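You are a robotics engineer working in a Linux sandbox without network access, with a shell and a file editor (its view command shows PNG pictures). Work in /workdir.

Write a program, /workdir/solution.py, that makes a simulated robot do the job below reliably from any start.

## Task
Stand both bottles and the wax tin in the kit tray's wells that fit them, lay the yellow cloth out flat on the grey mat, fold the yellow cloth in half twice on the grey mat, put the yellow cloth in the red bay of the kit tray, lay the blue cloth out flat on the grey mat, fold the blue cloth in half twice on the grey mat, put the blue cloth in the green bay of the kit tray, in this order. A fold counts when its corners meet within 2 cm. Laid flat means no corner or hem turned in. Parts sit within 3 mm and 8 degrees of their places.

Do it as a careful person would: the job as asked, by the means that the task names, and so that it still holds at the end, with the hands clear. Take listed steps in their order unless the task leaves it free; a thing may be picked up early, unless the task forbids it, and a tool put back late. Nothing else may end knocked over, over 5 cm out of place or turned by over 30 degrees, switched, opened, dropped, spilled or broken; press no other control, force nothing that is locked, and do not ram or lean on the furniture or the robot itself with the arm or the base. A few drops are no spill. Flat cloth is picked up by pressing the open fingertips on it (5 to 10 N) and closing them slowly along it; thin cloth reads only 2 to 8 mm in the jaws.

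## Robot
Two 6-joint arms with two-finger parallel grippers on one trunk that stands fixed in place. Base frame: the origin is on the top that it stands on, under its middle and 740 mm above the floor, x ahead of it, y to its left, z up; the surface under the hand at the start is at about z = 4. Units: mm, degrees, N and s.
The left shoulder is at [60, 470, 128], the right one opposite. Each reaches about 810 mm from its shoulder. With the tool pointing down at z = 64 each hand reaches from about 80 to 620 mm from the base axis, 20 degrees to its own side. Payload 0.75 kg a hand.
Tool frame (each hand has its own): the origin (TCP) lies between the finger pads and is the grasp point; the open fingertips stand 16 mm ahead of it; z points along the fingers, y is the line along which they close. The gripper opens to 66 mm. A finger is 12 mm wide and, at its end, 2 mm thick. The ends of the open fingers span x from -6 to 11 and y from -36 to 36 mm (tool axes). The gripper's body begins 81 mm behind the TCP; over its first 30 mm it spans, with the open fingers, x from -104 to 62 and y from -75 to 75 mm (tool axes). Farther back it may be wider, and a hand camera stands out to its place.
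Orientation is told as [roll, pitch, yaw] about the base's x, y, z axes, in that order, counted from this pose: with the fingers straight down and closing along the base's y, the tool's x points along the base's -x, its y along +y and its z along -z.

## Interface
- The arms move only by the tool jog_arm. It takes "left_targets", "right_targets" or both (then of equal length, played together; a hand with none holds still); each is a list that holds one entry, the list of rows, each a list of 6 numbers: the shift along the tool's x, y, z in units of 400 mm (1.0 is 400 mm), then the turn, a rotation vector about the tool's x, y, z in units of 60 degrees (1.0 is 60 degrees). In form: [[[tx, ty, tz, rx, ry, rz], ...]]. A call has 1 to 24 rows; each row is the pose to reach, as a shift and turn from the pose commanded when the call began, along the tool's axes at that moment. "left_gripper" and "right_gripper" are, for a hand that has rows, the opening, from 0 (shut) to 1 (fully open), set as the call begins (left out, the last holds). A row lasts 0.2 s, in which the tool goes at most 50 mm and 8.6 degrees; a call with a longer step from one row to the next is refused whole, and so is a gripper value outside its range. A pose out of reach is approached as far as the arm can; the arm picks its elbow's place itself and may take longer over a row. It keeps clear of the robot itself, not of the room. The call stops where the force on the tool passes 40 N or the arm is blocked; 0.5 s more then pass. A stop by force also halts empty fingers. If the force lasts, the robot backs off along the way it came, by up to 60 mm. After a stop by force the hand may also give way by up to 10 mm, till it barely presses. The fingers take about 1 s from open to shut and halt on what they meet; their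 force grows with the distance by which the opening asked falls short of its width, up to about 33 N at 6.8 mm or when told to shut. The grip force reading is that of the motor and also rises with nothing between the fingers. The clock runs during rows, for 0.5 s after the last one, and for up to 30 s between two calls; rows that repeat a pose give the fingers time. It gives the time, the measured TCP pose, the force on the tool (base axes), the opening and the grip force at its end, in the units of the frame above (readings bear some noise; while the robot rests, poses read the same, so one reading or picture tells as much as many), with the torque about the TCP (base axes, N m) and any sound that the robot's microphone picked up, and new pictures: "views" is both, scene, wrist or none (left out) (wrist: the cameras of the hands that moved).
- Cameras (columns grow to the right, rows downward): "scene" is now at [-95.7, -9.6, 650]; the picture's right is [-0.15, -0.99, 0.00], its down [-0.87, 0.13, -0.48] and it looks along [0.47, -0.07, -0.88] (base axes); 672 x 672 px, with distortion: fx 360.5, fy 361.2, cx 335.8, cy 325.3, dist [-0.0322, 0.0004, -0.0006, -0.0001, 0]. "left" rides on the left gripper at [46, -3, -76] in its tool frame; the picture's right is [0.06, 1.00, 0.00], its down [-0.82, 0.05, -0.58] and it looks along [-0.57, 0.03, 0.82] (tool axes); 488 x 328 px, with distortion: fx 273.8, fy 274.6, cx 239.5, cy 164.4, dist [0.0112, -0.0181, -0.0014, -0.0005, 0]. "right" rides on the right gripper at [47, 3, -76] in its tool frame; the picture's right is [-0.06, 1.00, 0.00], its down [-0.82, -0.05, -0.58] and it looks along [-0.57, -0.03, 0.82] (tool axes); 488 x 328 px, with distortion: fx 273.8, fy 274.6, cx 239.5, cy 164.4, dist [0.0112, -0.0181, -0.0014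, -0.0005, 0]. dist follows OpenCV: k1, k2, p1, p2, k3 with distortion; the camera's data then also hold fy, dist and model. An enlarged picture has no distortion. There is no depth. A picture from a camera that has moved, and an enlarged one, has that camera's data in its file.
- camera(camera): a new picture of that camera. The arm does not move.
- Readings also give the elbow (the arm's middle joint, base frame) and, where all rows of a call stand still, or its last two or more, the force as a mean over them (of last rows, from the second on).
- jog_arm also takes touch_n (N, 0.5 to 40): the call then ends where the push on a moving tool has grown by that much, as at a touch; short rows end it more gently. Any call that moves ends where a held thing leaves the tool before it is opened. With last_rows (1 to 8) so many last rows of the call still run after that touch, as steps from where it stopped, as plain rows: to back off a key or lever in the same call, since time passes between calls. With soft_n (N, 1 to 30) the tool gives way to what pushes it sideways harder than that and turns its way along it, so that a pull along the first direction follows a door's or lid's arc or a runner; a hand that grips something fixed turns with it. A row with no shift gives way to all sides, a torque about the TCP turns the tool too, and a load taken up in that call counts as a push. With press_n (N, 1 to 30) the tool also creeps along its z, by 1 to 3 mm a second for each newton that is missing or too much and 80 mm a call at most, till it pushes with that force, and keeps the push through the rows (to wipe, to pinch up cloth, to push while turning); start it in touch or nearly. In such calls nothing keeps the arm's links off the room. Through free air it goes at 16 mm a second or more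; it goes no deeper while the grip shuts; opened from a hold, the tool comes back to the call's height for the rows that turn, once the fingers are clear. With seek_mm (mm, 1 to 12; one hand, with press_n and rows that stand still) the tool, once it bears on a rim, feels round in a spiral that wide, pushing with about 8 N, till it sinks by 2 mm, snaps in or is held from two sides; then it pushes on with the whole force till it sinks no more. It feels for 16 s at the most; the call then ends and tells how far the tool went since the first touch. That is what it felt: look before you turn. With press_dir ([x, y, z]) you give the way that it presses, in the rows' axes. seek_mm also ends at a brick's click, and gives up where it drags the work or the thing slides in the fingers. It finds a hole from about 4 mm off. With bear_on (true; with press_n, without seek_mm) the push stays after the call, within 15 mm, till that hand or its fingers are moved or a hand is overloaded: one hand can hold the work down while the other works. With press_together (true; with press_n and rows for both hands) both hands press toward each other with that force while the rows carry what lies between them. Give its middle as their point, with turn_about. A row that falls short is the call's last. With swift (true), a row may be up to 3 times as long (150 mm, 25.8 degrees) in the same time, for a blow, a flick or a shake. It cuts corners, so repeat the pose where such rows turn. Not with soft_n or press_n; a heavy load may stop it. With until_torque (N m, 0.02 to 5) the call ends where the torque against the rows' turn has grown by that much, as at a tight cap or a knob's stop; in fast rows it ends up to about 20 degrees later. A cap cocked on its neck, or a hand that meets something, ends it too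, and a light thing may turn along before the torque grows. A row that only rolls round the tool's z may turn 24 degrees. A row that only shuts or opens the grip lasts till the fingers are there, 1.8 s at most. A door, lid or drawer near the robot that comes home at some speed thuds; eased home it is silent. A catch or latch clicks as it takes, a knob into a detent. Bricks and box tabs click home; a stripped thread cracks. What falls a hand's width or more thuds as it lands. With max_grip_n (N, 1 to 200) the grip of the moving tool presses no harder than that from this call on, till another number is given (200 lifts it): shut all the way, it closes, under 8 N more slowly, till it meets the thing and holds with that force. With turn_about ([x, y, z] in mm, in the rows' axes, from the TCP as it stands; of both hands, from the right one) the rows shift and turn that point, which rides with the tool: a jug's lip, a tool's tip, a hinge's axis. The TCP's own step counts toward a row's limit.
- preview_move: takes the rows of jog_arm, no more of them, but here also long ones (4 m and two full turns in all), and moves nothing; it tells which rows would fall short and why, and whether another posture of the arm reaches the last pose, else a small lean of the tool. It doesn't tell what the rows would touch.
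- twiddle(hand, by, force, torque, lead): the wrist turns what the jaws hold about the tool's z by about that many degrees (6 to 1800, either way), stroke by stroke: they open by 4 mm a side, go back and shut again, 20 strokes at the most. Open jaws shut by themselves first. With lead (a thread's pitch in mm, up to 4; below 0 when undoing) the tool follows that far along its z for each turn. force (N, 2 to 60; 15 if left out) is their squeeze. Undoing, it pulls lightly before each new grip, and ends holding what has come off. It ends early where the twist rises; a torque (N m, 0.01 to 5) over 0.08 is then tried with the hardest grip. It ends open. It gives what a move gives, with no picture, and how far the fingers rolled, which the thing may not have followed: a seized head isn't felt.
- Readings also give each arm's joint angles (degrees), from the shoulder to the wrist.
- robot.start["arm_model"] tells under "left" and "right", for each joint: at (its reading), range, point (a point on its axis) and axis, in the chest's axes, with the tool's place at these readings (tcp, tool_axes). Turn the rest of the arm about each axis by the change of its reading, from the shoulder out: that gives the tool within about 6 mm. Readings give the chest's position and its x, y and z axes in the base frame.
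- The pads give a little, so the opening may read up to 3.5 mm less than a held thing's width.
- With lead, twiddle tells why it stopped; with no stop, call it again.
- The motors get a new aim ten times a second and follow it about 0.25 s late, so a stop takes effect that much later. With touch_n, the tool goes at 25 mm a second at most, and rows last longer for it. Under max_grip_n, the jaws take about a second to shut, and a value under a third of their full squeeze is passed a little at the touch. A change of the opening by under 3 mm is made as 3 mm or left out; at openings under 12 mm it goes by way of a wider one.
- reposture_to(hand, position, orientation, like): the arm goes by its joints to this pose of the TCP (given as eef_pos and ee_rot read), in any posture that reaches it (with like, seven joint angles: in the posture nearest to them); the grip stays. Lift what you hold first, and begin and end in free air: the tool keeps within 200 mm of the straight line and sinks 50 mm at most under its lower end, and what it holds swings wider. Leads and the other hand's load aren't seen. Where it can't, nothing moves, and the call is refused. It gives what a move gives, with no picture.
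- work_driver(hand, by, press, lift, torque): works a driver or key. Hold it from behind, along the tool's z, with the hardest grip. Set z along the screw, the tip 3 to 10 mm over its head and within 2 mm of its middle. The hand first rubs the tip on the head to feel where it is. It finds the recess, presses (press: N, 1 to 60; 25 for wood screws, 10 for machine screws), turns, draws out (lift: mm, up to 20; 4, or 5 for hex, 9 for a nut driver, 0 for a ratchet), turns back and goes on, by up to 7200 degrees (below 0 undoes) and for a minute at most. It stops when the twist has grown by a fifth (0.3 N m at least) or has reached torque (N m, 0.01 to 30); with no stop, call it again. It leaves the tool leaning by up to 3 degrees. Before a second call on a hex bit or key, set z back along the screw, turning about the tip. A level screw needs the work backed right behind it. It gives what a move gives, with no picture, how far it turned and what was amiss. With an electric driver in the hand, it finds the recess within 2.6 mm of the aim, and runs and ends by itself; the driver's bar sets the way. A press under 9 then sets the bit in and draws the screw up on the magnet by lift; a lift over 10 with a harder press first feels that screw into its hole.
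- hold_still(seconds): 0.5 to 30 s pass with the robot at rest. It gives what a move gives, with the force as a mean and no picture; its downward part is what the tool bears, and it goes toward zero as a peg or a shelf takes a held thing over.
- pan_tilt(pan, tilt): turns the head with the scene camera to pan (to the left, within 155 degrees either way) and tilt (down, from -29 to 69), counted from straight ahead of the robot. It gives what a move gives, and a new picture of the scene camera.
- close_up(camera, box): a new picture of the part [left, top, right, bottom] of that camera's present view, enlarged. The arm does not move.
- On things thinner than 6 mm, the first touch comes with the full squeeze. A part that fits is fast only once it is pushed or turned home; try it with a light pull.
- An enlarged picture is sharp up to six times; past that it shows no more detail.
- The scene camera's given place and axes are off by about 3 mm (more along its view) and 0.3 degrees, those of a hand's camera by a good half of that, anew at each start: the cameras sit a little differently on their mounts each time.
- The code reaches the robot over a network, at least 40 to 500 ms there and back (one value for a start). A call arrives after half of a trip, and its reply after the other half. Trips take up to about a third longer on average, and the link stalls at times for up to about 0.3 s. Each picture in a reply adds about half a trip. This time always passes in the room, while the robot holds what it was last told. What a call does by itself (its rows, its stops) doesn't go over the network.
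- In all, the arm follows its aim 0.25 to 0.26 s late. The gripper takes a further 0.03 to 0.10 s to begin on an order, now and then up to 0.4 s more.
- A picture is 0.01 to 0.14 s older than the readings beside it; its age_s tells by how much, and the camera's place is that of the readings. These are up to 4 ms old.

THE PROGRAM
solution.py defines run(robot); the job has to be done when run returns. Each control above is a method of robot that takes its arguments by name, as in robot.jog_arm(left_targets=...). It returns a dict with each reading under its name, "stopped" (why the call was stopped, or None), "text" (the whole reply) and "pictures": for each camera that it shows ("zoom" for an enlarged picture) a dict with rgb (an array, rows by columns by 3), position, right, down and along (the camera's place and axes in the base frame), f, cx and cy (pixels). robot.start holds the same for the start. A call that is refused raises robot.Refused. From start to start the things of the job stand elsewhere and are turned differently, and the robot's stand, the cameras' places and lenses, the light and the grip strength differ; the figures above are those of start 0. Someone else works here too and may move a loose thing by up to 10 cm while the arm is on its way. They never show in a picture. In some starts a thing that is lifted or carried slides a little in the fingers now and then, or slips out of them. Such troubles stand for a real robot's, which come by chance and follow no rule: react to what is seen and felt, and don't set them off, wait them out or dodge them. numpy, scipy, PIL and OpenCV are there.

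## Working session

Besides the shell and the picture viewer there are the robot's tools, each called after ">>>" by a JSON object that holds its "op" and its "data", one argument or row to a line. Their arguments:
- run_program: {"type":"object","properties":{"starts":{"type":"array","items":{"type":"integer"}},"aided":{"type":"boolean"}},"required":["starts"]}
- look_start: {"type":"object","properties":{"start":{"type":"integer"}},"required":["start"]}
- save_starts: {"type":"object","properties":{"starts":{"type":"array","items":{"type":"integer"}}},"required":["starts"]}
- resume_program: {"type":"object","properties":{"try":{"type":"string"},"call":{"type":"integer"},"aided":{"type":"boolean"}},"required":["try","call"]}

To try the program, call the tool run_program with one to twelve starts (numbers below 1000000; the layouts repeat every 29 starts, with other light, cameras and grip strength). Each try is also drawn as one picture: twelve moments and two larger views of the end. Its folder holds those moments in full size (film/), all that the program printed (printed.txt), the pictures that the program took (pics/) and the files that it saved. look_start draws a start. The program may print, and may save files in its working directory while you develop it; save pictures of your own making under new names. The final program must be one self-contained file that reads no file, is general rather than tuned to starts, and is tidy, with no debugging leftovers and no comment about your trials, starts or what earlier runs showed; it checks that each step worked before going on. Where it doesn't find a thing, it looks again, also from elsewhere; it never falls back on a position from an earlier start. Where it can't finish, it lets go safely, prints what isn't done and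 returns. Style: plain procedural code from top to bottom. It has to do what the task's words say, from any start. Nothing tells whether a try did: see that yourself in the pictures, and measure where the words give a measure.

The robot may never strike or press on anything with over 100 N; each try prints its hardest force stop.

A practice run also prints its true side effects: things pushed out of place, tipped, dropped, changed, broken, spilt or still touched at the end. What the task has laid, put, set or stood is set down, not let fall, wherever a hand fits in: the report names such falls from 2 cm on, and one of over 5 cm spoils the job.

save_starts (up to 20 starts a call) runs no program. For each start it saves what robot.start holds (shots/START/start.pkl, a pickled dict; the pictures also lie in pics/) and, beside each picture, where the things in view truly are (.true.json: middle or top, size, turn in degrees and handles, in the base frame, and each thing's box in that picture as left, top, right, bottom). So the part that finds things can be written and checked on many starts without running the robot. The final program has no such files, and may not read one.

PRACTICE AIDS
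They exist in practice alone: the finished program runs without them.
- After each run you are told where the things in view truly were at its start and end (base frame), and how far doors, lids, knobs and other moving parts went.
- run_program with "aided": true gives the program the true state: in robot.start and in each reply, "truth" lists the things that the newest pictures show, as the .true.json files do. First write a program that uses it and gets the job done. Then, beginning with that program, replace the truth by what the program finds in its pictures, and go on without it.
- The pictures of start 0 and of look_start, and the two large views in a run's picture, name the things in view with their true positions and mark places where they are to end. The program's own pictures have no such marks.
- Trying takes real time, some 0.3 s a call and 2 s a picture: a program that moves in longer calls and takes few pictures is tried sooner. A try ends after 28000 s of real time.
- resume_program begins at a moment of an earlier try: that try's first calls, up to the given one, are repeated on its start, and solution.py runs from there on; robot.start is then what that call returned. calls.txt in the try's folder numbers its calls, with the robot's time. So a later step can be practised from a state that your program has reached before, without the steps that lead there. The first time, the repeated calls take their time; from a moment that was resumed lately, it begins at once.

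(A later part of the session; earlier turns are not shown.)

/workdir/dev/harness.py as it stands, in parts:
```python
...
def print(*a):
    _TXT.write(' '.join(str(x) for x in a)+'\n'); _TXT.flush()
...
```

```bash
cd /workdir; cat src/p6_spread.py; diff dev/src_035/p7_fold.py src/p7_fold.py; diff dev/src_035/p1_base.py src/p1_base.py; diff dev/src_035/p5_hold.py src/p5_hold.py
```

```text
# ---------------------------------------------------------------- spreading a cloth

def bite_of(tip):
    """How far inside and outside a tip the two fingers come down."""
    return tip.get("bite") or (34.0, 9.0)


def corner_pinches(hand, tip):
    """The ways in which a hand can pinch a tip of the cloth, as (cost, pose), best first."""
    bite = bite_of(tip)
    place = tip["place"] + tip["inward"] * (bite[0] - bite[1]) / 2
    ways = []
    for skew in (0, 25, -25, 50, -50):
        for yaw in heading(tip["inward"]) + skew + np.array([90, -90]):
            for least in (0, 8, 16, 24):
                p = pinch_pose(hand, place, yaw, least)
                if p is not None and off_tray(place + np.outer([-1, 1], toward(yaw + 90)) * sum(bite) / 2).min() > 14:
                    ways.append((abs(skew) / 25 + np.linalg.norm(p[4:]) / 30 + abs(p[3] - outward(hand, place)) / 200, p))
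    return sorted(ways, key=lambda way: way[0])


def landing_yaw(hand, p, inward, turn, way):
    """The yaw that lays a corner, pinched at p, with its other face up, once the cloth is turned and faces way along x."""
    facing_way = turn + wrap(heading([way, 0]) - heading(jaw_line(p, inward)) - turn)
    return p[3] + facing_way + 45 * way * SIDE[hand]


def pair_pinch(tips, middle):
    """The cost, the poses at which the hands pinch their tips together, and the yaws at which they lay them; or None."""
    across = tips["left"]["place"] - tips["right"]["place"]
    turn, way = wrap(90 - heading(across)), np.sign(cross(middle - tips["right"]["place"], across))
    ways = {hand: [] for hand in HANDS}
    for hand in HANDS:
        for cost, p in corner_pinches(hand, tips[hand]):
            yaw = landing_yaw(hand, p, tips[hand]["inward"], turn, way)
            twist = abs(yaw - outward(hand, state["mat"][:2] + [0, 110 * SIDE[hand]]))
            if twist < 135:
                ways[hand].append((cost + twist / 400, p, yaw))
    for left, right in sorted(((a, b) for a in ways["left"] for b in ways["right"]), key=lambda pair: pair[0][0] ** 2 + pair[1][0] ** 2)[:300]:
        poses = {"left": left[1], "right": right[1]}
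        closed = {hand: shifted(p, 18 * jaw_line(p, tips[hand]["inward"])) for hand, p in poses.items()}
        if clearance(closed) > 10 and clearance(poses) > 10:
            return {"cost": left[0] + right[0], "tips": tips, "turn": turn, "way": way,
                    "poses": poses, "yaws": {"left": left[2], "right": right[2]}}
    return None


def pair_merit(a, b, round_trip):
    """How likely two tips are neighbouring corners: clean ones, with one straight hem between them."""
    walk = abs(wrap(a["index"] - b["index"], round_trip))
    return (np.hypot(a["clean"], 0.2) * np.hypot(b["clean"], 0.2) * (distance(a["place"], b["place"]) / walk) ** 3
            * np.interp(walk / CLOTH_SIZE, [0.5, 0.95, 1.04, 1.12], [0.2, 1, 1, 0.03]))


def stretched(plan, middle, z, span, share=1.0):
    """The hands' poses with the cloth between them, when they have made that share of the turn which lines it up."""
    half = span / 2 * toward(90 - (1 - share) * plan["turn"])
    return holding_poses({hand: np.r_[middle + SIDE[hand] * half, z] for hand in HANDS},
                         {hand: p[3] + share * (plan["yaws"][hand] - p[3]) for hand, p in plan["poses"].items()})


def lifting_steps(plan):
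    """The steps from a pinch of two tips to where the cloth hangs free over the mat."""
    ends = [tip["place"] + bite_of(tip)[0] * jaw_line(plan["poses"][hand], tip["inward"]) for hand, tip in plan["tips"].items()]
    between, over = np.mean(ends, 0), np.array([np.clip(state["mat"][0], 300, 360), state["mat"][1]])
    return [stretched(plan, between + share * (over - between), z, distance(*ends) - 12, share)
            for share, z in ((0, 90), (0.25, 190), (0.5, CLOTH_SIZE + 10), (0.75, CLOTH_SIZE + 30), (1, CLOTH_SIZE + 30))]


def best_pair(shape, tips):
    """The best way to take two tips together, with its merit; or None."""
    pairs = [(pair_merit(a, b, len(shape["outline"])), a, b) for a in tips for b in tips
             if a["place"][1] - b["place"][1] > -0.25 * distance(a["place"], b["place"]) and distance(a["place"], b["place"]) > 100]
    best = None
    for merit, a, b in sorted(pairs, key=lambda pair: -pair[0])[:10]:
        if best and best["merit"] > merit:
            break
        plan = pair_pinch({"left": a, "right": b}, shape["middle"])
        if plan and (not best or merit / (1 + plan["cost"] / 4) > best["merit"]):
            try:
                best = dict(plan, merit=merit / (1 + plan["cost"] / 4), lift=lifting_steps(plan))
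            except Setback:
                continue
    return best


def corner_tips(shape):
    """The corners of a shape's quadrilateral as tips."""
    corners, tips = shape["corners"], []
    for k, corner in enumerate(corners):
        sides = [unit(corners[k - 3] - corner), unit(corners[k - 1] - corner)]
        tips.append({"place": corner, "sides": sides, "inward": unit(sum(sides)), "clean": 1 / (1 + (shape["missing"][k] / 20) ** 2),
                     "index": np.linalg.norm(shape["outline"] - corner, axis=1).argmin()})
    return tips


def trail(hand, p, inward, stroke):
    """Lift the cloth that a hand has pinched at p so that it falls open, and draw it out across the mat. Returns where the hand let go."""
    mat = state["mat"]
    tail, head = (np.array([215, -110]), np.array([370, 190])) if hand == "left" else (np.array([220, 170]), mat[:2] + [70, -120])
    yaw = outward(hand, head) + wrap(p[3] + heading(head - tail) - heading(jaw_line(p, inward)) - outward(hand, head))
    yaw = np.clip(yaw, outward(hand, head) - 130, outward(hand, head) + 130)
    long = 1.36 * CLOTH_SIZE
    carry({hand: shifted(p, [0, 0, 60])}, {hand: holding_pose(hand, [*(0.8 * p[:2] + 0.2 * tail), long], (p[3] + yaw) / 2)},
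          {hand: holding_pose(hand, [*tail, long + 20], yaw)}, pace=30, rest=3)
    tilt = 25 * unit(tail - head)
    carry(*[{hand: holding_pose(hand, [*(tail + share * (head - tail)), z], yaw, share * tilt)}
            for share, z in ((0.2, long - 70), (0.75, 70), (1, 30))], pace=25)
    set_down({hand: holding_pose(hand, [*head, surface(head) + 8], yaw, tilt)}, {hand: unit(tail - head)}, stroke)
    return head + 20 * unit(head - tail)


def best_single(tips):
    """The hand, the tip and the pose for taking one of the tips."""
    options = [(tip["clean"] / (1 + cost / 4), hand, tip, p) for tip in tips for hand in HANDS for cost, p in corner_pinches(hand, tip)[:1]]
    if not options:
        raise Setback("out of reach")
    return max(options, key=lambda option: option[0])[1:]


def draw_out(shape):
    """Trail the cloth by its best tip."""
    hand, tip, p = best_single(shape["tips"])
    pinch({hand: p}, {hand: sum(bite_of(tip))}, {hand: tip["inward"]})
    return [(trail(hand, p, tip["inward"], bite_of(tip)[0]), tip["clean"])]


def shake_out(tips):
    """Trail a doubled cloth by a pleat of its top layer, so that the layers part."""
    hand, tip, p = best_single([dict(tip, bite=(72.0, -28.0)) for tip in tips])
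    pinch({hand: p}, {hand: sum(bite_of(tip))}, {hand: tip["inward"]}, 4, 0)
    trail(hand, p, tip["inward"], 20)


def take_off_tray(shape):
    """Take a cloth off the tray by a pleat of its top layer, and trail it across the mat."""
    local, room = in_tray(shape["middle"]) + [-18, 18], np.array(BAY_SIZE) / 2 - 34
    bay = min(BAYS.values(), key=lambda bay: distance(bay, local))
    line = toward(state["tray"][2] - 45)
    p = shifted(flat_pinch("right", placed(np.clip(local, bay - room, bay + room), state["tray"]), line), [0, 0, TRAY_FLOOR + 4])
    pinch({"right": p}, {"right": 44}, {"right": line}, 4, 0)
    trail("right", p, line, 20)


def lay_middle():
    """The place on the mat at which both hands reach a flat cloth best."""
    mat = state["mat"]
    return mat[:2] + np.clip([370, -25] - mat[:2], -12, 12)


def stretch_and_lay(plan):
    """Lift the cloth by two tips, stretch it between the hands and draw it down on the mat, over the mat's edge."""
    pinch(plan["poses"], {hand: sum(bite_of(tip)) for hand, tip in plan["tips"].items()}, {hand: tip["inward"] for hand, tip in plan["tips"].items()})
    carry(*plan["lift"], pace=30)
    taut = pull_taut() - 4
    span, middle, way = min(taut, CLOTH_SIZE - 20), lay_middle(), plan["way"]
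    inset = np.clip((CLOTH_SIZE - span) / 2, 15, 30)
    start = np.array([max(state["mat"][0] - way * (MAT_SIZE / 2 + 55), 135 if span > 170 else 220), middle[1]])
    end = middle + [way * (CLOTH_SIZE / 2 - inset - 10), 0]
    carry(stretched(plan, start - [way * 15, 0], CLOTH_SIZE + 30, span), pace=25, rest=3)
    places = {hand: end + [0, SIDE[hand] * span / 2] for hand in HANDS}
    inwards = {hand: unit([-way, -SIDE[hand]]) for hand in HANDS}
    downs = holding_poses({hand: np.r_[places[hand], MAT_TOP + 8] for hand in HANDS}, plan["yaws"],
                          {hand: 25 * inwards[hand] for hand in HANDS})
    carry(*[stretched(plan, start + [way * far, 0], CLOTH_SIZE - drop, span) for far, drop in ((0, 10), (50, 45), (110, 95))],
          stretched(plan, end - [way * 70, 0], 65, span), raised(downs, 16), pace=20)
    set_down(downs, inwards, 1.4 * inset)
    return [(places[hand] - 25 * inwards[hand], plan["tips"][hand]["clean"] * (1 if CLOTH_SIZE - 80 < taut < CLOTH_SIZE - 20 else 0.4)) for hand in HANDS]


def on_mat(points, margin=0.0):
    mat = state["mat"]
    return np.abs((np.asarray(points) - mat[:2]) @ turn_z(mat[2])[:2, :2]).max() < MAT_SIZE / 2 - margin


def nearly_flat(shape):
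    return np.abs(shape["sides"] / CLOTH_SIZE - 1).max() < 0.08 and shape["area"] > 0.88 * CLOTH_SIZE ** 2


def lies_flat(shape, leeway):
    """An upturned near corner seems to fall shorter than a far one, as the camera sees it aslant."""
    return (np.abs(shape["sides"] / CLOTH_SIZE - 1).max() < 0.04 * leeway and shape["ragged"] < 11 * leeway
            and np.all(shape["missing"] / leeway < [14, 17, 10, 10]))


def rough_corners(shape, before, pinched):
    """Which corners to iron: at first those that were pinched or fall short, later those that ironing still improves."""
    if not before:
        return [k for k, corner in enumerate(shape["corners"])
                if shape["missing"][k] > 7 or any(distance(corner, place) < 45 for place, _ in pinched)]
    gain = before[-1] - shape["missing"]
    return [k for k in range(4) if len(before) < 3 and shape["missing"][k] > 8 and (len(before) == 1 or gain[k] > 2)]


def rate_held_tips(tips, pinched, in_vain):
    """Tips that were just held are corners still, if creased ones. But where that was in vain, their hem has to hang free next."""
    for tip in tips:
        for place, clean in pinched:
            if in_vain and distance(place, tip["place"]) < 50:
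                tip["clean"] = 0.0
            elif distance(place, tip["place"]) < 30:
                tip["clean"] = max(tip["clean"], 0.6 * clean)


def spread(colour, doubled, due):
    """Lay a cloth out flat on the mat. Returns its shape."""
    pinched, ironed, slid, share, best, stalled = [], [], 0, 0.0, 0.0, 0
    for turn in range(40):
        if state["reply"]["time"] > due:
            break
        shape = find_cloth(colour)
        earlier, share = share, shape["area"] / CLOTH_SIZE ** 2
        stalled = stalled + 1 if share < min(0.68, best + 0.05) else 0
        best = max(best, share)
        try:
            if nearly_flat(shape) and abs(heading(shape["corners"][0] - shape["corners"][1]) - 90) < 14 and slid < 3:
                middle, rough = shape["corners"].mean(0), rough_corners(shape, ironed, pinched)
                if not on_mat(shape["corners"], 2) or distance(middle, lay_middle()) > 32:
                    slid += 1
                    slide(shape, (lay_middle() + state["mat"][:2]) / 2 - middle)
                    continue
                if rough:
                    ironed.append(shape["missing"])
                    for k in rough:
                        iron(corner_tips(shape)[k], "left" if k in (0, 3) else "right", np.clip(2 * shape["missing"][k] + 30, 55, 90))
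                    continue
                if lies_flat(shape, np.interp(turn, [7, 19], [1, 1.5])):
                    return shape
            rate_held_tips(shape["tips"], pinched, 0.7 < share < earlier + 0.06)
            pinched, ironed, slid = [], [], 0
            if off_tray(shape["middle"]) < 0:
                take_off_tray(shape)
            elif stalled > 1 or doubled and turn == 0 and share < 0.6:
                best, stalled = 0.0, 0
                shake_out(shape["tips"] if turn else corner_tips(shape)[2:3])
            else:
                pair = best_pair(shape, shape["tips"])
                pinched = stretch_and_lay(pair) if pair and pair["merit"] > (0.04 if turn else 0.1) else draw_out(shape)
        except (Setback, state["robot"].Refused):
            let_go()
    raise GiveUp(f"the {colour} cloth would not lie flat")
122c122
<     rim, end = middle + (BAY_SIZE[0] / 2 + 4) * ahead, middle + (distance(hem, tail) / 2 - hang) * ahead
---
>     rim, end = middle + (BAY_SIZE[0] / 2 + 4) * ahead, middle + (distance(hem, tail) / 2 - hang - 12) * ahead
140,144c140,144
< def smooth_corner(tip):
<     """Stroke over the open corner of a cloth in its bay, just clear of the layers, and press it down."""
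<     inward = tip["inward"]
<     stroking = raised({"right": flat_pinch("right", tip["place"] + 55 * inward, inward)}, TRAY_FLOOR + OPTION["high"])
<     if travel(raised(stroking, 60), {"right": 16}):
---
> def smooth_corner(tip, floor):
>     """Come down aslant on the open corner of a folded cloth, so that upturned tips are laid outwards, and press them flat."""
>     poses = [shifted(flat_pinch("right", tip["place"] + inside * tip["inward"], tip["inward"]), [0, 0, floor - surface(tip["place"]) + height])
>              for inside, height in ((58, 75), (56, 46), (50, 30), (36, 22), (21, 14))]
>     if travel({"right": poses[0]}, {"right": 18}):
146,148c146,161
<     descend(stroking, (20, 7, 0))
<     glide(stroking, {"right": -38 * inward})
<     press(["right"], 6, force=9)
---
>     for p in poses[1:]:
>         resync("right")
>         move({"right": p}, pace=10)
>     press(["right"], OPTION["rows"], force=9)
>     rise(["right"], 70)
> 
> 
> def ease_back(shape, felt):
>     """Slide a stowed cloth away from its open corner, so that a lower corner that is tucked under comes out."""
>     room = np.array(BAY_SIZE) / 2 - ((in_tray(shape["outline"]) - BAYS[felt]) * [1, -1]).max(0)
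>     by = placed(np.clip(room + 2, 6, [18, 12]) * [1, -1], np.r_[0, 0, state["tray"][2]])
>     poses = {"right": tip_pose(np.r_[shape["middle"] + [15, 15], TRAY_FLOOR + 6], 90, (0, -15))}
>     if travel(raised(poses, 70), {"right": 30}):
>         raise Setback("the way was blocked")
>     touch_down(poses, (30, 14), 3)
>     move({"right": shifted(state["aim"]["right"], by + 4 * unit(by))}, pace=6, press_n=3)
161,169d173
< def check_corners(colour, halved, quartered, leeway):
<     """The corners of a twice folded cloth have to meet, and the upper layers must not overhang and hide the lower ones."""
<     tip = corner_tips(quartered)[2]
<     if (halved["corners"][2] - tip["place"]) @ unit(quartered["corners"][3] - tip["place"]) > 6 * leeway ** 2:
<         raise Setback("the upper layers overhang")
<     if corner_spread(hand_zoom(tip["place"], 135) or quartered["camera"], colour, tip) > 25 * leeway:
<         raise Setback("the corners do not meet")
< 
< 
171c175
<     """The open corner of a cloth that lies folded within its bay, and how far apart its layers' corners are."""
---
>     """The shape of a cloth that lies folded within its bay, and how far apart its layers' corners are."""
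174,177c178,180
<             and np.all(np.abs(in_tray(shape["outline"]) - BAYS[felt]) < np.array(BAY_SIZE) / 2 + 3)):
<         return None, CLOTH_SIZE
<     tip = corner_tips(shape)[0]
<     return tip, corner_spread(shape["camera"], colour, tip)
---
>             and np.all(np.abs(in_tray(shape["outline"]) - BAYS[felt]) < np.array(BAY_SIZE) / 2 + 12)):
>         raise Setback("the cloth does not lie neatly in its bay")
>     return shape, corner_spread(shape["camera"], colour, corner_tips(shape)[0])
180,182c183,185
< def fold_and_stow(colour, felt, doubled, leeway):
<     """Spread, fold and stow a cloth. A step that goes wrong is tried again as long as the cloth still lies as it did."""
<     fold_flat(spread(colour, doubled))
---
> def fold_twice(colour, flat, leeway):
>     """Fold a flat cloth twice. Its corners have to meet, and the upper layers must not overhang and hide the lower ones."""
>     fold_flat(flat)
189a193,203
>     quartered = see_folded(colour, 2, leeway)
>     tip = corner_tips(quartered)[2]
>     if (halved["corners"][2] - tip["place"]) @ unit(quartered["corners"][3] - tip["place"]) > 6 * leeway ** 2:
>         raise Setback("the upper layers overhang")
>     smooth_corner(tip, MAT_TOP)
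>     if corner_spread(hand_zoom(tip["place"], 135) or quartered["camera"], colour, tip) > 25 * leeway:
>         raise Setback("the corners do not meet")
> 
> 
> def put_in_bay(colour, felt, leeway):
>     """Stow a folded cloth and smooth it until its corners are seen to meet."""
193d206
<         check_corners(colour, halved, quartered, leeway)
199,205c212
<     tip, apart = see_stowed(colour, felt)
<     for _ in range(2):
<         if OPTION["least"] < apart < 36:
<             smooth_corner(tip)
<             tip, apart = see_stowed(colour, felt)
<     if apart > 17 * leeway:
<         raise Setback("the cloth does not lie neatly in its bay")
---
>     settle(colour, felt, leeway)
211c218,219
<     while not doubled or state["reply"]["time"] < due:
---
>     while state["reply"]["time"] < due:
>         leeway = np.interp(state["reply"]["time"], [due - 1300, due - 300], [1, 1.8])
213c221,222
<             return fold_and_stow(colour, felt, doubled, np.interp(state["reply"]["time"], [due - 1300, due], [1, 1.8]))
---
>             fold_twice(colour, spread(colour, doubled, due), leeway)
>             return put_in_bay(colour, felt, leeway)
143,144c143,144
<     limits = state["arm"][hand]["range"]
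<     return bool(left_over > spare and q[4] > 18 and abs(q[3]) < 95 and abs(q[5]) < 165
---
>     limits, roll = state["arm"][hand]["range"], SIDE[hand] * wrap(p[3] - outward(hand, p))
>     return bool(left_over > spare and q[4] > 18 and abs(q[3]) < 95 and abs(q[5]) < 165 and abs(q[5] - roll) < 180
```

```bash
cd /workdir; cat dev/s5.py; cat > /tmp/f2.py <<'E'
import re,glob,sys,ast,numpy as np
for run in sys.argv[1:]:
  for f in sorted(glob.glob(f'/workdir/runs/{run}_start*/log.txt')):
    t=open(f).read().splitlines(); one=None; flat=None; col=None; pin=None
    for i,l in enumerate(t):
        if 'CASE' in l: col=l.split()[2]
        if 'PINCH' in l: pin=l.split('PINCH')[1]
        m=re.search(r'OWN (\w+) (\[\[.*?\]\]) t=(\d+) ?(.*)',l)
        if m:
            c=np.array(ast.literal_eval(m[2]))
            if m[1]=='flat': flat=c; seen=0
            if m[1]=='one': one=c; o=m[4]
            if m[1]=='two' and not seen:
                seen=1
                # corners: 0 NL,1 NR,2 FR,3 FL ; bottom = ? 
                b=c[2]
                print(run,f.split('start')[1][:3],col[0],'flatmid',flat[:,:2].mean(0).round().astype(int),'one',o,'L',(one[0]-one[3])[:2],'R',(one[1]-one[2])[:2],'| two',m[4],'NR',(c[1]-b),'NL',(c[0]-b),'FL',(c[3]-b),'FRmoved',(b-one[2])[:2],pin)
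E
python3 /tmp/f2.py 035 036
```

```text
import re,sys,glob,numpy as np
run=sys.argv[1]
for d in sorted(glob.glob(f'runs/{run}_start*'),key=lambda s:int(s.split('start')[1])):
    out=[]; ph=''; seen=0
    for l in open(d+'/log.txt'):
        l=l.strip()
        if l.startswith('OFF'): out.append('items '+l.split()[-1])
        if l.startswith('CASE'):
            o=dict(x.split('=') for x in l.split()[3:]); out.append('\n   '+l.split()[2][0]+' '+' '.join(k[:2]+v for k,v in list(o.items())[:int(sys.argv[2]) if len(sys.argv)>2 else 1])); ph=''; seen=0
        elif l.startswith('SEEN'): seen+=1
        elif l in('FOLD1','FOLD2','STOW'): ph=l
        elif l.startswith('OWN'):
            t=l.split()[1]; c3=np.array(eval(re.search(r'\[\[.*\]\]',l).group(0))); c=c3[:,:2]; far=round(np.linalg.norm(c[:,None]-c,axis=2).max()); f3=round(np.linalg.norm(c3[:,None]-c3,axis=2).max())
            if t=='flat': out.append('n%d '%seen+re.search(r't=\d+',l).group(0))
            elif t=='one': out.append('one%d,%d'%(np.linalg.norm(c[0]-c[3]),np.linalg.norm(c[1]-c[2])))
            else: out.append(f'{t}{far}/{f3}')
        elif l.startswith('NEAT'): out[-1]+='' if l.split()[2]=='True' else 'REJ'
        elif l.startswith('TAMP'): out.append('T:')
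        elif l.startswith('EASE'): out.append('E:')
        elif l.startswith('GAUGE'): out.append('G'+l.split()[1])
        elif l.startswith('OVER'): out.append('O'+l.split()[1])
        elif l.startswith(('NOPEEK','PEEKERR','Traceback','Not done','Stopped')): out.append('['+l[:50]+']')
        elif l.startswith('PINCH') and ph in('FOLD2','STOW'): out.append('g'+re.search(r"'r', ([\d.]+)",l).group(1))
        elif l.startswith('SETBACK') and 'not even' not in l and 'neatly' not in l: out.append('!'+l[8:28].replace(' ','_'))
        elif 'STOP' in l: out.append('STOP')
    print(d.split('start')[1],' '.join(out))
035 83/ y flatmid [381 -25] one [4, 5] L [-4  0] R [-5  0] | two [16, 18] NR [-3  0 -1] NL [-16  -1   9] FL [-11 -11   6] FRmoved [-3  2]  [('r', 2.1)]
035 83/ b flatmid [385 -19] one [4, 16] L [-3  3] R [-12  11] | two [18, 21] NR [-12  13  -6] NL [-4  0  9] FL [-3  1  7] FRmoved [-1 -1]  [('r', 2.7)]
035 84/ y flatmid [378 -22] one [7, 6] L [2 7] R [ 4 -4] | two [10, 22] NR [3 2 0] NL [-7  3 20] FL [-2 -5  7] FRmoved [ 0 -5]  [('r', 5.6)]
035 85/ y flatmid [383 -46] one [4, 1] L [-2  4] R [1 1] | two [17, 24] NR [ 1  1 -4] NL [-13  10  13] FL [-12   7   4] FRmoved [1 0]  [('r', 9.1)]
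035 85/ b flatmid [382 -44] one [6, 3] L [-1  6] R [2 2] | two [17, 24] NR [  3   7 -10] NL [-14   4   6] FL [-6 -3  0] FRmoved [-1 -5]  [('r', 2.3)]
035 86/ y flatmid [374 -15] one [1, 2] L [-1 -1] R [-1 -2] | two [9, 20] NR [-2 -1 -1] NL [-7  6 17] FL [-2  0  5] FRmoved [0 1]  [('r', 2.1)]
035 86/ b flatmid [392 -12] one [7, 4] L [-7  0] R [ 1 -4] | two [8, 9] NR [ 2 -2 -1] NL [2 6 2] FL [ 0 -2  5] FRmoved [-1 -1]  [('r', 4.1)]
035 88/ y flatmid [364 -11] one [9, 5] L [-3 -9] R [ 3 -4] | two [24, 30] NR [  3  -5 -12] NL [-8  6 -5] FL [-21  -8   5] FRmoved [2 3]  [('r', 2.3)]
035 88/ b flatmid [374 -23] one [7, 5] L [5 5] R [2 5] | two [9, 16] NR [-2  6 -6] NL [-9  2  8] FL [-4  7  8] FRmoved [ 4 -1]  [('r', 2.0)]
035 89/ y flatmid [378 -20] one [11, 4] L [ 1 11] R [4 1] | two [18, 23] NR [ 3  4 -8] NL [-15   5   7] FL [-2  8 -2] FRmoved [ 1 -2]  [('r', 1.9)]
035 89/ b flatmid [379 -22] one [6, 4] L [-2  6] R [ 3 -3] | two [12, 21] NR [  1   0 -10] NL [-9  7  7] FL [-2  5 -1] FRmoved [ 2 -2]  [('r', 2.7)]
035 90/ y flatmid [397 -42] one [3, 6] L [0 3] R [-1 -6] | two [15, 15] NR [-1 -1  0] NL [-10  -7   2] FL [-9  8  3] FRmoved [ 1 -2]  [('r', 2.3)]
035 90/ b flatmid [388 -41] one [15, 5] L [-2 15] R [-1  5] | two [19, 19] NR [-1  6 -7] NL [-11   9   5] FL [-13  14   1] FRmoved [ 0 -1]  [('r', 6.7)]
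035 91/ y flatmid [386  -8] one [9, 15] L [-5  7] R [14 -6] | two [23, 24] NR [11  9 -8] NL [ 6 14 -3] FL [-4 -7 -9] FRmoved [  3 -13]  [('r', 2.2)]
035 93/ y flatmid [392 -26] one [5, 8] L [3 4] R [-3  7] | two [16, 20] NR [ -9  13 -12] NL [-6  1 -3] FL [-8  1 -4] FRmoved [ 3 -4]  [('r', 3.2)]
035 93/ b flatmid [376 -19] one [1, 17] L [-1 -1] R [  9 -14] | two [28, 29] NR [ 8 -8 -2] NL [-19   0   4] FL [ -3 -10   7] FRmoved [-3 -6]  [('r', 1.9)]
036 100 y flatmid [385 -32] one [6, 18] L [1 6] R [ 10 -15] | two [21, 34] NR [ 18   8 -12] NL [ 1 -5 14] FL [ 3 -6 -2] FRmoved [ -9 -21]  [('r', 2.3)]
036 100 y flatmid [388 -25] one [14, 16] L [-11  -8] R [-11  11] | two [32, 32] NR [-10  15   0] NL [-16  -7  15] FL [  3 -14   0] FRmoved [-2  0]  [('r', 2.3)]
036 101 y flatmid [395 -24] one [15, 1] L [-12  -9] R [-1  1] | two [20, 22] NR [ 0  1 -2] NL [-20   3   8] FL [-9  0 10] FRmoved [-2  1]  [('r', 2.4)]
036 101 b flatmid [391  -9] one [8, 4] L [-6 -5] R [2 3] | two [15, 20] NR [ 3  2 -3] NL [-12   5  10] FL [-8 -1  3] FRmoved [-2  1]  [('r', 3.9)]
036 82/ y flatmid [346 -61] one [7, 5] L [-5 -5] R [ 2 -5] | two [35, 38] NR [ 2 -6 -5] NL [-20  21   9] FL [-12 -11   6] FRmoved [-1  2]  [('r', 2.2)]
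036 82/ b flatmid [347 -42] one [8, 7] L [-6  6] R [7 2] | two [21, 23] NR [  7   8 -12] NL [-5 20  4] FL [ 1 18 -3] FRmoved [-1 -6]  [('r', 5.0)]
036 87/ y flatmid [362 -20] one [4, 4] L [-3  3] R [2 4] | two [28, 33] NR [5 8 0] NL [ 1 28 17] FL [ 6 23  2] FRmoved [-1 -3]  [('r', 3.9)]
036 90/ y flatmid [390 -52] one [9, 6] L [2 9] R [0 6] | two [19, 23] NR [ 0  3 -3] NL [-12   4   8] FL [-18  -4  10] FRmoved [2 5]  [('r', 2.1)]
036 92/ y flatmid [316 -33] one [10, 1] L [5 9] R [ 0 -1] | two [8, 15] NR [ 1  0 -1] NL [-6 -3 12] FL [-4 -4  1] FRmoved [-1  1]  [('r', 2.2)]
036 92/ y flatmid [321 -30] one [6, 8] L [-3  5] R [-5 -6] | two [48, 49] NR [-4 -3 -6] NL [-3 45  3] FL [ 3 21  1] FRmoved [-1 -3]  [('r', 2.2)]
036 94/ y flatmid [375 -30] one [5, 7] L [-4 -3] R [-1 -7] | two [18, 22] NR [ 1 -4 -1] NL [-16  -8  13] FL [-6 -4  8] FRmoved [-3  0]  [('r', 2.3)]
036 94/ b flatmid [353 -49] one [18, 1] L [-13 -12] R [-1  0] | two [21, 21] NR [-2 -1  0] NL [-17  12   5] FL [-8  4  6] FRmoved [1 3]  [('r', 2.0)]
036 95/ y flatmid [372 -22] one [6, 3] L [4 5] R [ 0 -3] | two [19, 21] NR [ 4  2 -6] NL [-11   0   8] FL [-15   6  -3] FRmoved [-2 -4]  [('r', 3.3)]
036 95/ b flatmid [377 -14] one [9, 6] L [-2  9] R [5 4] | two [39, 42] NR [ 1  8 -8] NL [-18  34  12] FL [-5 -3 -2] FRmoved [ 4 -1]  [('r', 3.0)]
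036 96/ y flatmid [380 -29] one [7, 4] L [-3 -6] R [ 2 -3] | two [30, 38] NR [ 1 -3 -4] NL [-23  15  19] FL [-6 -8  9] FRmoved [ 1 -1]  [('r', 2.3)]
036 96/ b flatmid [376 -31] one [2, 2] L [-1  2] R [-1 -2] | two [14, 20] NR [-1 -2  0] NL [-12  -7  14] FL [ -5 -10   6] FRmoved [1 1]  [('r', 2.3)]
036 97/ y flatmid [378 -19] one [35, 4] L [-34 -10] R [ 0 -4] | two [56, 57] NR [ 6  4 -8] NL [-37  40   0] FL [-7  0  0] FRmoved [-6 -8]  [('r', 2.0)]
036 97/ y flatmid [377 -20] one [6, 2] L [-4  4] R [-1 -2] | two [12, 13] NR [1 3 0] NL [ 0 12  5] FL [ 3 11  4] FRmoved [-4 -4]  [('r', 8.9)]
036 98/ y flatmid [364 -14] one [14, 4] L [ 0 14] R [3 2] | two [14, 18] NR [ 3  5 -5] NL [-8 -4  6] FL [-5 -3 -1] FRmoved [ 0 -1]  [('r', 3.5)]
036 98/ b flatmid [380 -28] one [7, 4] L [ 0 -7] R [-2 -3] | two [19, 22] NR [ -9 -10   0] NL [-12 -15  11] FL [ -1 -15   5] FRmoved [ 5 10]  [('r', 2.0)]
036 99/ y flatmid [392 -36] one [1, 3] L [-1  1] R [-1 -3] | two [22, 23] NR [  0  -1 -12] NL [-9 -1 -5] FL [-19 -11  -4] FRmoved [ 0 -2]  [('r', 2.1)]
036 99/ b flatmid [382 -21] one [6, 7] L [-4  4] R [6 3] | two [199, 199] NR [ 13   9 -11] NL [-39 195 -15] FL [ 5 20 -3] FRmoved [-7 -6]  [('r', 7.4)]
```

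```bash
cd /workdir; cat > /tmp/f3.py <<'E'
import re,glob,sys,ast,numpy as np
A=[]
for run in sys.argv[1:]:
  for f in sorted(glob.glob(f'/workdir/runs/{run}_start*/log.txt')):
    t=open(f).read().splitlines(); rec=None; recs=[]
    for i,l in enumerate(t):
        if 'CASE' in l: rec={'col':l.split()[2][0],'two':[],'bay':[],'g':[]}; recs.append(rec)
        if 'GAUGE' in l and rec: rec['g'].append(int(l.split()[1]))
        m=re.search(r'OWN (\w+) (\[\[.*?\]\]) t=(\d+) ?(.*)',l)
        if m and m[1] in('two','bay'): rec[m[1]].append(np.array(ast.literal_eval(m[2])))
    def rel(c,s=1): 
        d=(c-c[2])[[1,3,0]]*[s,s,1]; return ' '.join('%4d%4d%4d |'%tuple(x) for x in d)+' %2d'%np.linalg.norm(c[:,None,:2]-c[:,:2],axis=2).max()
    for r in recs:
        if r['bay'] and r['two']:
            print(run,f.split('start')[1][:3],r['col'],'G',r['g']); print('    mat0',rel(r['two'][0])); 
            if len(r['two'])>1: print('    mat1',rel(r['two'][-1]))
            print('    bay0',rel(r['bay'][0],-1)); print('    bayN',rel(r['bay'][-1],-1))
E
python3 /tmp/f3.py 036
```

```text
036 100 y G [24, 3, 24, 21, 2, 2]
    mat0  -10  15   0 |    3 -14   0 |  -16  -7  15 | 31
    mat1  -11  15   0 |    2 -15  -1 |  -16 -13  13 | 32
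    bay0  -12  14  -6 |    8 -15  -5 |   -3  -3  23 | 35
    bayN   -9  15   0 |   11 -15   0 |    5  -8  13 | 36
036 101 y G [24, 25, 24, 21, 20, 20]
    mat0    0   1  -2 |   -9   0  10 |  -20   3   8 | 20
    mat1    0   1  -1 |   -9  -2   9 |  -19   2   8 | 19
    bay0   -3  -1  -1 |   -1  -3  20 |  -11   2  18 | 11
    bayN   -1   0   0 |   -4  -1  11 |  -12   4   8 | 12
036 101 b G [19, 28, 18, 13, 18, 17]
    mat0    3   2  -3 |   -8  -1   3 |  -12   5  10 | 15
    mat1    3   2  -2 |   -8  -2   3 |  -12   3   8 | 15
    bay0    5   0 -16 |   -2 -11  -5 |   -8 -11   3 | 17
    bayN    2   6  -5 |   -4  -6  -3 |   -7  -4   5 | 13
036 82/ y G [21, 24, 25, 26, 25, 24]
    mat0    2  -6  -5 |  -12 -11   6 |  -20  21   9 | 34
    mat1    2  -5  -4 |  -14 -13   7 |  -22  17   5 | 32
    bay0    0  -3  -1 |  -13 -22  13 |    2   9  13 | 34
    bayN    1   3   0 |  -14 -20   7 |   -1  12  10 | 34
036 82/ b G [25, 19, 19, 18, 18, 19]
    mat0    7   8 -12 |    1  18  -3 |   -5  20   4 | 20
    mat1    5   8 -10 |   -1  18  -2 |   -8  19   6 | 20
    bay0    6   9  -7 |   15  17   2 |    1  26   3 | 26
    bayN    5   9  -8 |   16  19   0 |    1  26   3 | 26
036 87/ y G [36, 24, 30, 28, 29, 28]
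    mat0    5   8   0 |    6  23   2 |    1  28  17 | 28
    mat1    4   8   0 |    6  23   2 |    0  26  17 | 26
    bay0    0   7   0 |   -4  21   1 |    3  19  12 | 21
    bayN    2   9   0 |    8  23   0 |    5  24  13 | 24
036 90/ y G [35, 34, 9, 9, 10, 10]
    mat0    0   3  -3 |  -18  -4  10 |  -12   4   8 | 19
    mat1    0   3  -3 |  -18  -5   9 |  -14   2   8 | 19
    bay0   -1  14 -16 |  -10  -4   9 |   -6   3   9 | 20
    bayN  -11   5  -3 |   -5  -5  11 |   -3   4  10 | 12
036 92/ y G [15]
    mat0    1   0  -1 |   -4  -4   1 |   -6  -3  12 |  7
    mat1    1   0  -1 |   -5  -5   1 |   -8  -6  11 | 10
    bay0 -110  21  35 | -130  10  25 |   50  52   7 | 184
    bayN -110  21  35 | -130  10  25 |   50  52   7 | 184
036 92/ y G [4, 35, 26, 34, 36, 37]
    mat0   -4  -3  -6 |    3  21   1 |   -3  45   3 | 48
    mat1   -2  -1  -5 |    3  22   2 |   -3  45   4 | 46
    bay0   -6  -5 -10 |  -12  18   0 |   -6  21   9 | 26
    bayN   -6  -6  -8 |  -11  18   0 |   -7  26   6 | 32
036 94/ y G [24, 21, 22, 1, 23, 24]
    mat0    1  -4  -1 |   -6  -4   8 |  -16  -8  13 | 17
    mat1    0  -4  -1 |   -7  -4   7 |  -18  -9   9 | 20
    bay0   -7  -2  -1 |   -7 -12  16 |   -9 -16  14 | 18
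    bayN   -1  -1   0 |  -14 -13   8 |  -17 -15   7 | 22
036 94/ b G [27, 24, 20, 19, 19, 18]
    mat0   -2  -1   0 |   -8   4   6 |  -17  12   5 | 20
    mat1   -2  -1   0 |  -10   2   5 |  -18  11   4 | 21
    bay0   -3  12  -1 |  -10  -6   4 |   -9   8  12 | 19
    bayN   -4  18   0 |   -8  -3   3 |   -8   9   5 | 21
036 95/ y G [22, 19, 13, 12, 13, 11]
    mat0    4   2  -6 |  -15   6  -3 |  -11   0   8 | 19
    mat1    4   3  -6 |  -16   7  -3 |  -13  -2   7 | 20
    bay0   -4  -1 -16 |  -11   0  -3 |   -9 -11  12 | 14
    bayN   -9  12  -1 |  -12   1   1 |   -4  -9  12 | 21
036 95/ b G [20, 15, 20, 18, 12, 14]
    mat0    1   8  -8 |   -5  -3  -2 |  -18  34  12 | 39
    mat1    1   8  -7 |   -4  -3  -2 |  -12  14   9 | 18
    bay0    0   7  -6 |   -1  -6  -2 |   -9   4  11 | 13
    bayN    0   7  -5 |   -1  -5  -1 |   -2   4   8 | 12
036 96/ y G [30, 28, 21, 19, 18, 9]
    mat0    1  -3  -4 |   -6  -8   9 |  -23  15  19 | 30
    mat1    1  -3  -3 |   -6 -10   6 |  -18   1  17 | 19
    bay0   -6  -2   9 |    3 -16  19 |   -7  -9  27 | 16
    bayN  -15  -5  -1 |   -1 -15   5 |   -6 -12   8 | 17
036 96/ b G [19, 14, 16, 10, 8, 7]
    mat0   -1  -2   0 |   -5 -10   6 |  -12  -7  14 | 13
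    mat1   -1  -1   0 |   -7 -10   5 |  -14  -9  13 | 16
    bay0    1   0  -1 |    3  -9  -1 |    4  -8  16 |  9
    bayN   -1  -3   0 |    2 -10   0 |    0  -7   4 | 10
036 97/ y G [14, 17, 18, 17, 17, 18]
    mat0    1   3   0 |    3  11   4 |    0  12   5 | 12
    mat1    2   3   0 |    2  10   4 |   -2  10   5 | 10
    bay0    1   4   0 |    2  14   3 |    8  14  11 | 16
    bayN    0   5   0 |    6  16   0 |    6  16   2 | 17
036 98/ y G [16, 5, 2, 5, 5, 5]
    mat0    3   5  -5 |   -5  -3  -1 |   -8  -4   6 | 14
    mat1    4   6  -4 |   -5  -3   0 |   -8  -4   6 | 15
    bay0  -14  16 -14 |   -3  -4   2 |   -6   2  20 | 22
    bayN  -11  17  -7 |    0  -2   2 |   -1  -4   9 | 23
036 98/ b G [14, 7, 8, 4, 6, 4]
    mat0   -9 -10   0 |   -1 -15   5 |  -12 -15  11 | 19
    mat1   -9 -10   0 |   -1 -16   5 |  -13 -17   8 | 21
    bay0  -13   5   0 |    8 -11   0 |    7 -13   6 | 26
    bayN  -21   3  -1 |    3 -18   2 |    2 -15   2 | 31
036 99/ y G [15, 27, 27, 26, 26, 25]
    mat0    0  -1 -12 |  -19 -11  -4 |   -9  -1  -5 | 21
    mat1    0  -1 -12 |  -19 -12  -5 |  -12  -4  -6 | 22
    bay0    7   5 -17 |  -11 -18 -12 |   -1  -8  -5 | 29
    bayN    4  -1  -9 |  -17 -17  -6 |   -6  -6  -4 | 26
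```

```bash
cd /workdir; cat /tmp/t6.py; python3 /tmp/t6.py 035 2>&1 | tail -30; grep -n -A14 STOW runs/036_start92/log.txt | head -50
```

```text
import re,glob,numpy as np
np.set_printoptions(linewidth=200,suppress=True,precision=0)
rows=[]
for run in ('033','034','035'):
  for d in sorted(glob.glob(f'/workdir/runs/{run}_start*')):
    two=None; gaps=[]; ph=''
    for l in open(d+'/log.txt'):
        l=l.strip()
        if l.startswith('CASE'): two=None; col=l.split()[2][0]
        if l in('FOLD1','FOLD2','STOW'): ph=l
        if l.startswith('PINCH') and ph=='STOW' and "'r'" in l: g=float(re.search(r"'r', ([\d.]+)",l).group(1))
        if l.startswith('OWN two'): two=np.array(eval(re.search(r'\[\[.*\]\]',l).group(0)))
        if l.startswith('OWN bay') and two is not None:
            b=np.array(eval(re.search(r'\[\[.*\]\]',l).group(0))); far=lambda c:round(np.linalg.norm(c[:,None,:2]-c[:,:2],axis=2).max())
            r2=(two-two[1])[[0,3,2],:2]; rb=-(b-b[1])[[0,3,2],:2]
            rows.append((g,run+d[-2:]+col,far(two),far(b),r2.ravel(),(rb-r2).ravel(),b[[0,3,2,1],2])); two=None
for r in sorted(rows,key=lambda r:r[0]): print(r[0],r[1],r[2],r[3],'rel',r[4],'change',r[5],'z',r[6])
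3.6 03336y 16 14 rel [ 1  7 10  8 -1 -3] change [ 9 -7 -8 -8  0 -6] z [16  6 13  6]
3.6 03340y 18 32 rel [-12 -13  -9 -12  -5 -13] change [39 -5 24  3 23 10] z [16  9  7  7]
3.9 03479b 19 24 rel [-12  11 -17   7 -10  -8] change [14  0 21 -3 18 -4] z [27 21 14  6]
4.0 03360y 27 28 rel [-14 -16  -7 -23 -10 -25] change [24 -9 24  3 24  1] z [31  6  7 15]
4.2 03585y 17 19 rel [-14   9 -13   6  -1  -1] change [ 3 -4  8 -4  8 -1] z [35 29 13  6]
5.8 03586y 9 22 rel [-5  7  0  1  2  1] change [-1 14  0  6  0  5] z [34  9  6  6]
6.0 03586b 8 11 rel [ 0  8 -2  0 -2  2] change [0 3 3 3 2 0] z [12 14 10  7]
6.1 03590b 19 13 rel [-10   3 -12   8   1  -6] change [  0 -11   6 -10   0   2] z [24 23 18  6]
6.2 03476b 14 10 rel [-7 12 -5  6 -4  2] change [ 6 -2  3 -6  6 -1] z [26 15 12  6]
6.3 03358y 17 14 rel [ 8  9 10  3  1 -6] change [ 6 -6 -8  3  2  3] z [19  6  6  6]
6.3 03471b 8 49 rel [-1  1  2  7  1 -1] change [38 10 41 17 31 11] z [30  6  6  6]
6.6 03358b 9 25 rel [ 1 -4  4  4  0 -3] change [24  0 18  2  7  2] z [14 13  7  5]
6.8 03593b 28 15 rel [-27   8 -11  -2  -8   8] change [ 15 -11   9  -6   2  -2] z [17 14  9  6]
7.5 03585b 17 9 rel [-17  -3  -9 -10  -3  -7] change [24  1 15  3  6  0] z [30 13  9  6]
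7.6 03472b 26 24 rel [-18  19   0   5  -1   5] change [14  3  3 -6  3  2] z [30 12  7  6]
7.7 03477b 23 15 rel [-8 22  7 20 -1 15] change [ 14  -8  -1 -11   0  -8] z [23 21 19 12]
7.9 03588b 9 10 rel [-7 -4 -2  1  2 -6] change [3 9 5 9 0 7] z [35 21  7  6]
8.0 03475b 22 20 rel [-15  -9  -8 -21  -7 -11] change [16 -1 10  1 14  2] z [36  6  6  6]
8.2 03474y 13 12 rel [-9  4 -1  6 -2 -7] change [  6 -10   5  -2   8   1] z [29 11 11  6]
8.7 03470y 17 28 rel [-14  -7 -14 -10  -5  -4] change [ 34 -12  38  -3  23  -7] z [29 14  6  6]
8.8 03473y 24 21 rel [  1  -3  -4 -22   1   1] change [19  0 10  5  3  3] z [26  6  8  6]
9.0 03583b 18 23 rel [  8 -13   9 -12  12 -13] change [11  3 14 10 10  9] z [29 24  6  6]
9.0 03590y 15 25 rel [-9 -6 -8  9  1  1] change [31  5 19  9 -4 -4] z [ 6 14  6 15]
9.2 03589b 12 11 rel [-10   7  -3   5  -1   0] change [11  4  3  2  3  3] z [22  9  7  6]
9.6 03471y 21 23 rel [  3   4 -16  -5  -1   7] change [  2 -11  21 -17   2 -13] z [ 6  9 14  6]
9.7 03479y 13 20 rel [ -6 -11   1  -2  -1 -12] change [16 -6 11 -6  0 -8] z [25 24 10 10]
9.8 03473b 24 43 rel [ 8 15  6  3 10 -9] change [ 8 23 -1 17 -1  5] z [21 25 19 10]
9.9 03475b 11 11 rel [-8  1 -4 -5  0  5] change [ 11 -10  12  -3   7  -9] z [19 19  6  6]
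9.9 03584y 10 6 rel [-10   1  -5  -7  -3  -2] change [ 5 -5  5  2  3 -2] z [33  7  6  6]
10.0 03589y 18 14 rel [-18   1  -5   4  -3  -4] change [14 -6 11  1  8  1] z [33 19 22  6]
287:   STOW
288-#263 <lambda>>_pinch>pinch>travel  t=472.8 w=4 |r n18 [ 315.7 -136.7   97.7  -92.7   -3.4    0.5] F[-5.9, -7.8, -0.4] g54.1/0.0
289-#264 pinch>touch_down>descend>move  t=473.8 w=1 |r n1 [ 316.1 -130.5   57.2  -93.1   -4.4    0.9] F[0.8, 1.1, 4.1] g54.1/0.1
290-#265 pinch>touch_down>descend>move  t=475.1 w=1 |r n2 [ 316.  -132.8   32.5  -93.    -5.1    0.1] F[-1.5, -2.2, 1.7] g54.1/0.1
291-#266 _pinch>pinch>touch_down>move  t=476.5 w=2 |r n3 [ 316.1 -133.5   23.   -93.2   -4.9    0.1] F[0.8, 0.5, 14.7] g53.4/0.1
292-#267 pinch>touch_down>press>stay  t=477.9 w=3 |r n3 [ 316.  -133.5   23.   -93.2   -4.9    0.2] F[0.3, 1.4, 12.3] g53.4/0.0
293-#268 pinch>touch_down>press>stay  t=479.1 w=2 |r n2 [ 315.9 -133.5   23.1  -93.2   -4.9    0.2] F[1.3, 1.4, 13.3] g53.4/0.1
294-#269 scoop><lambda>>_pinch>pinch  t=480.5 w=5 |r n3 [ 300.3 -134.7   22.2  -94.3   -3.9    1.1] F[10.1, 6.3, 12.4] g9.3/32.9
295-#270 _pinch>pinch>wait_for_jaws>stay  t=481.5 w=3 |r n1 [ 300.1 -134.7   22.2  -94.3   -3.9    1.1] F[11.1, 6.2, 11.5] g9.3/32.9
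296-   PINCH [('r', 9.3)]
297-#271 _stow>stow>carry>move  t=485.5 w=11 |r n16 [ 223.9 -127.3  160.8  -85.3  -27.    -1.9] F[-0.3, 0.6, -5.7] g8.0/33.5
298-#272 _stow>stow>carry>move  t=491.1 w=12 |r n24 [ 304.  -232.4  184.8   49.1   18.4  -14.9] F[4.6, 8.3, 2.0] g1.6/32.7
299-#273 _stow>stow>carry>move  t=493.4 w=5 |r n7 [ 331.4 -268.   186.1   89.1   24.9    0.6] F[6.0, 6.4, 2.7] g1.6/33.2
300-#274 _stow>stow>carry>move  t=498.2 w=12 |r n20 [ 186.1 -268.5   48.4   89.8   25.9    1.6] F[2.2, 2.3, 3.4] g1.6/33.3
301-#275 stow>set_down>descend>move  t=499.2 w=2 |r n1 [ 179.9 -271.7   38.4   90.2   25.2   -0.6] F[-0.3, -1.4, 1.7] g1.6/32.6
--
629:   STOW
630-#568 <lambda>>_pinch>pinch>travel  t=1030.0 w=2 |r n16 [ 315.9 -132.7   98.5  -92.1   -3.     0.6] F[-5.9, -7.5, -1.1] g54.1/0.1
631-#569 pinch>touch_down>descend>move  t=1031.0 w=1 |r n1 [ 319.  -127.5   58.   -92.6   -4.7    0.9] F[1.1, 1.5, 3.5] g54.1/0.1
632-#570 pinch>touch_down>descend>move  t=1032.2 w=1 |r n2 [ 318.5 -128.6   33.2  -92.7   -5.1    0.1] F[1.5, 1.9, 4.5] g54.1/0.0
633-#571 _pinch>pinch>touch_down>move  t=1033.7 w=3 |r n3 [ 318.4 -129.5   23.2  -92.9   -4.8    0.4] F[-0.4, -0.2, 18.6] g53.1/0.0
634-#572 pinch>touch_down>press>stay  t=1035.0 w=3 |r n3 [ 318.3 -129.5   23.2  -92.9   -4.8    0.4] F[-1.6, -1.4, 11.1] g53.4/0.1
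635-#573 pinch>touch_down>press>stay  t=1036.2 w=3 |r n2 [ 318.3 -129.5   23.2  -92.9   -4.8    0.4] F[-0.7, -0.2, 11.7] g53.4/0.0
636-#574 scoop><lambda>>_pinch>pinch  t=1037.7 w=5 |r n3 [ 302.4 -130.7   22.7  -93.8   -3.8    1.1] F[9.2, 5.2, 14.1] g5.8/32.5
637-#575 _pinch>pinch>wait_for_jaws>stay  t=1038.7 w=3 |r n1 [ 302.3 -130.8   22.7  -93.8   -3.8    1.1] F[9.5, 4.1, 14.2] g5.8/33.2
638-   PINCH [('r', 5.8)]
639-#576 _stow>stow>carry>move  t=1042.7 w=14 |r n16 [ 224.1 -125.9  159.5  -85.2  -26.7   -2.3] F[-0.8, 0.1, -5.5] g3.2/33.1
640-#577 _stow>stow>carry>move  t=1048.3 w=17 |r n24 [ 302.1 -231.6  185.4   49.3   18.3  -14.8] F[4.8, 9.2, 2.2] g3.2/33.3
641-#578 _stow>stow>carry>move  t=1050.5 w=6 |r n7 [ 329.3 -266.9  185.9   89.4   24.8    0.7] F[5.7, 7.0, 3.4] g3.2/33.1
642-#579 _stow>stow>carry>move  t=1055.3 w=14 |r n20 [ 179.5 -269.4   50.4   90.5   25.7    1.8] F[1.5, 0.7, 2.3] g3.2/33.4
643-#580 stow>set_down>descend>move  t=1056.3 w=3 |r n1 [ 176.8 -272.    39.3   90.3   25.3   -0.3] F[0.4, 2.1, 4.8] g3.2/32.9
```

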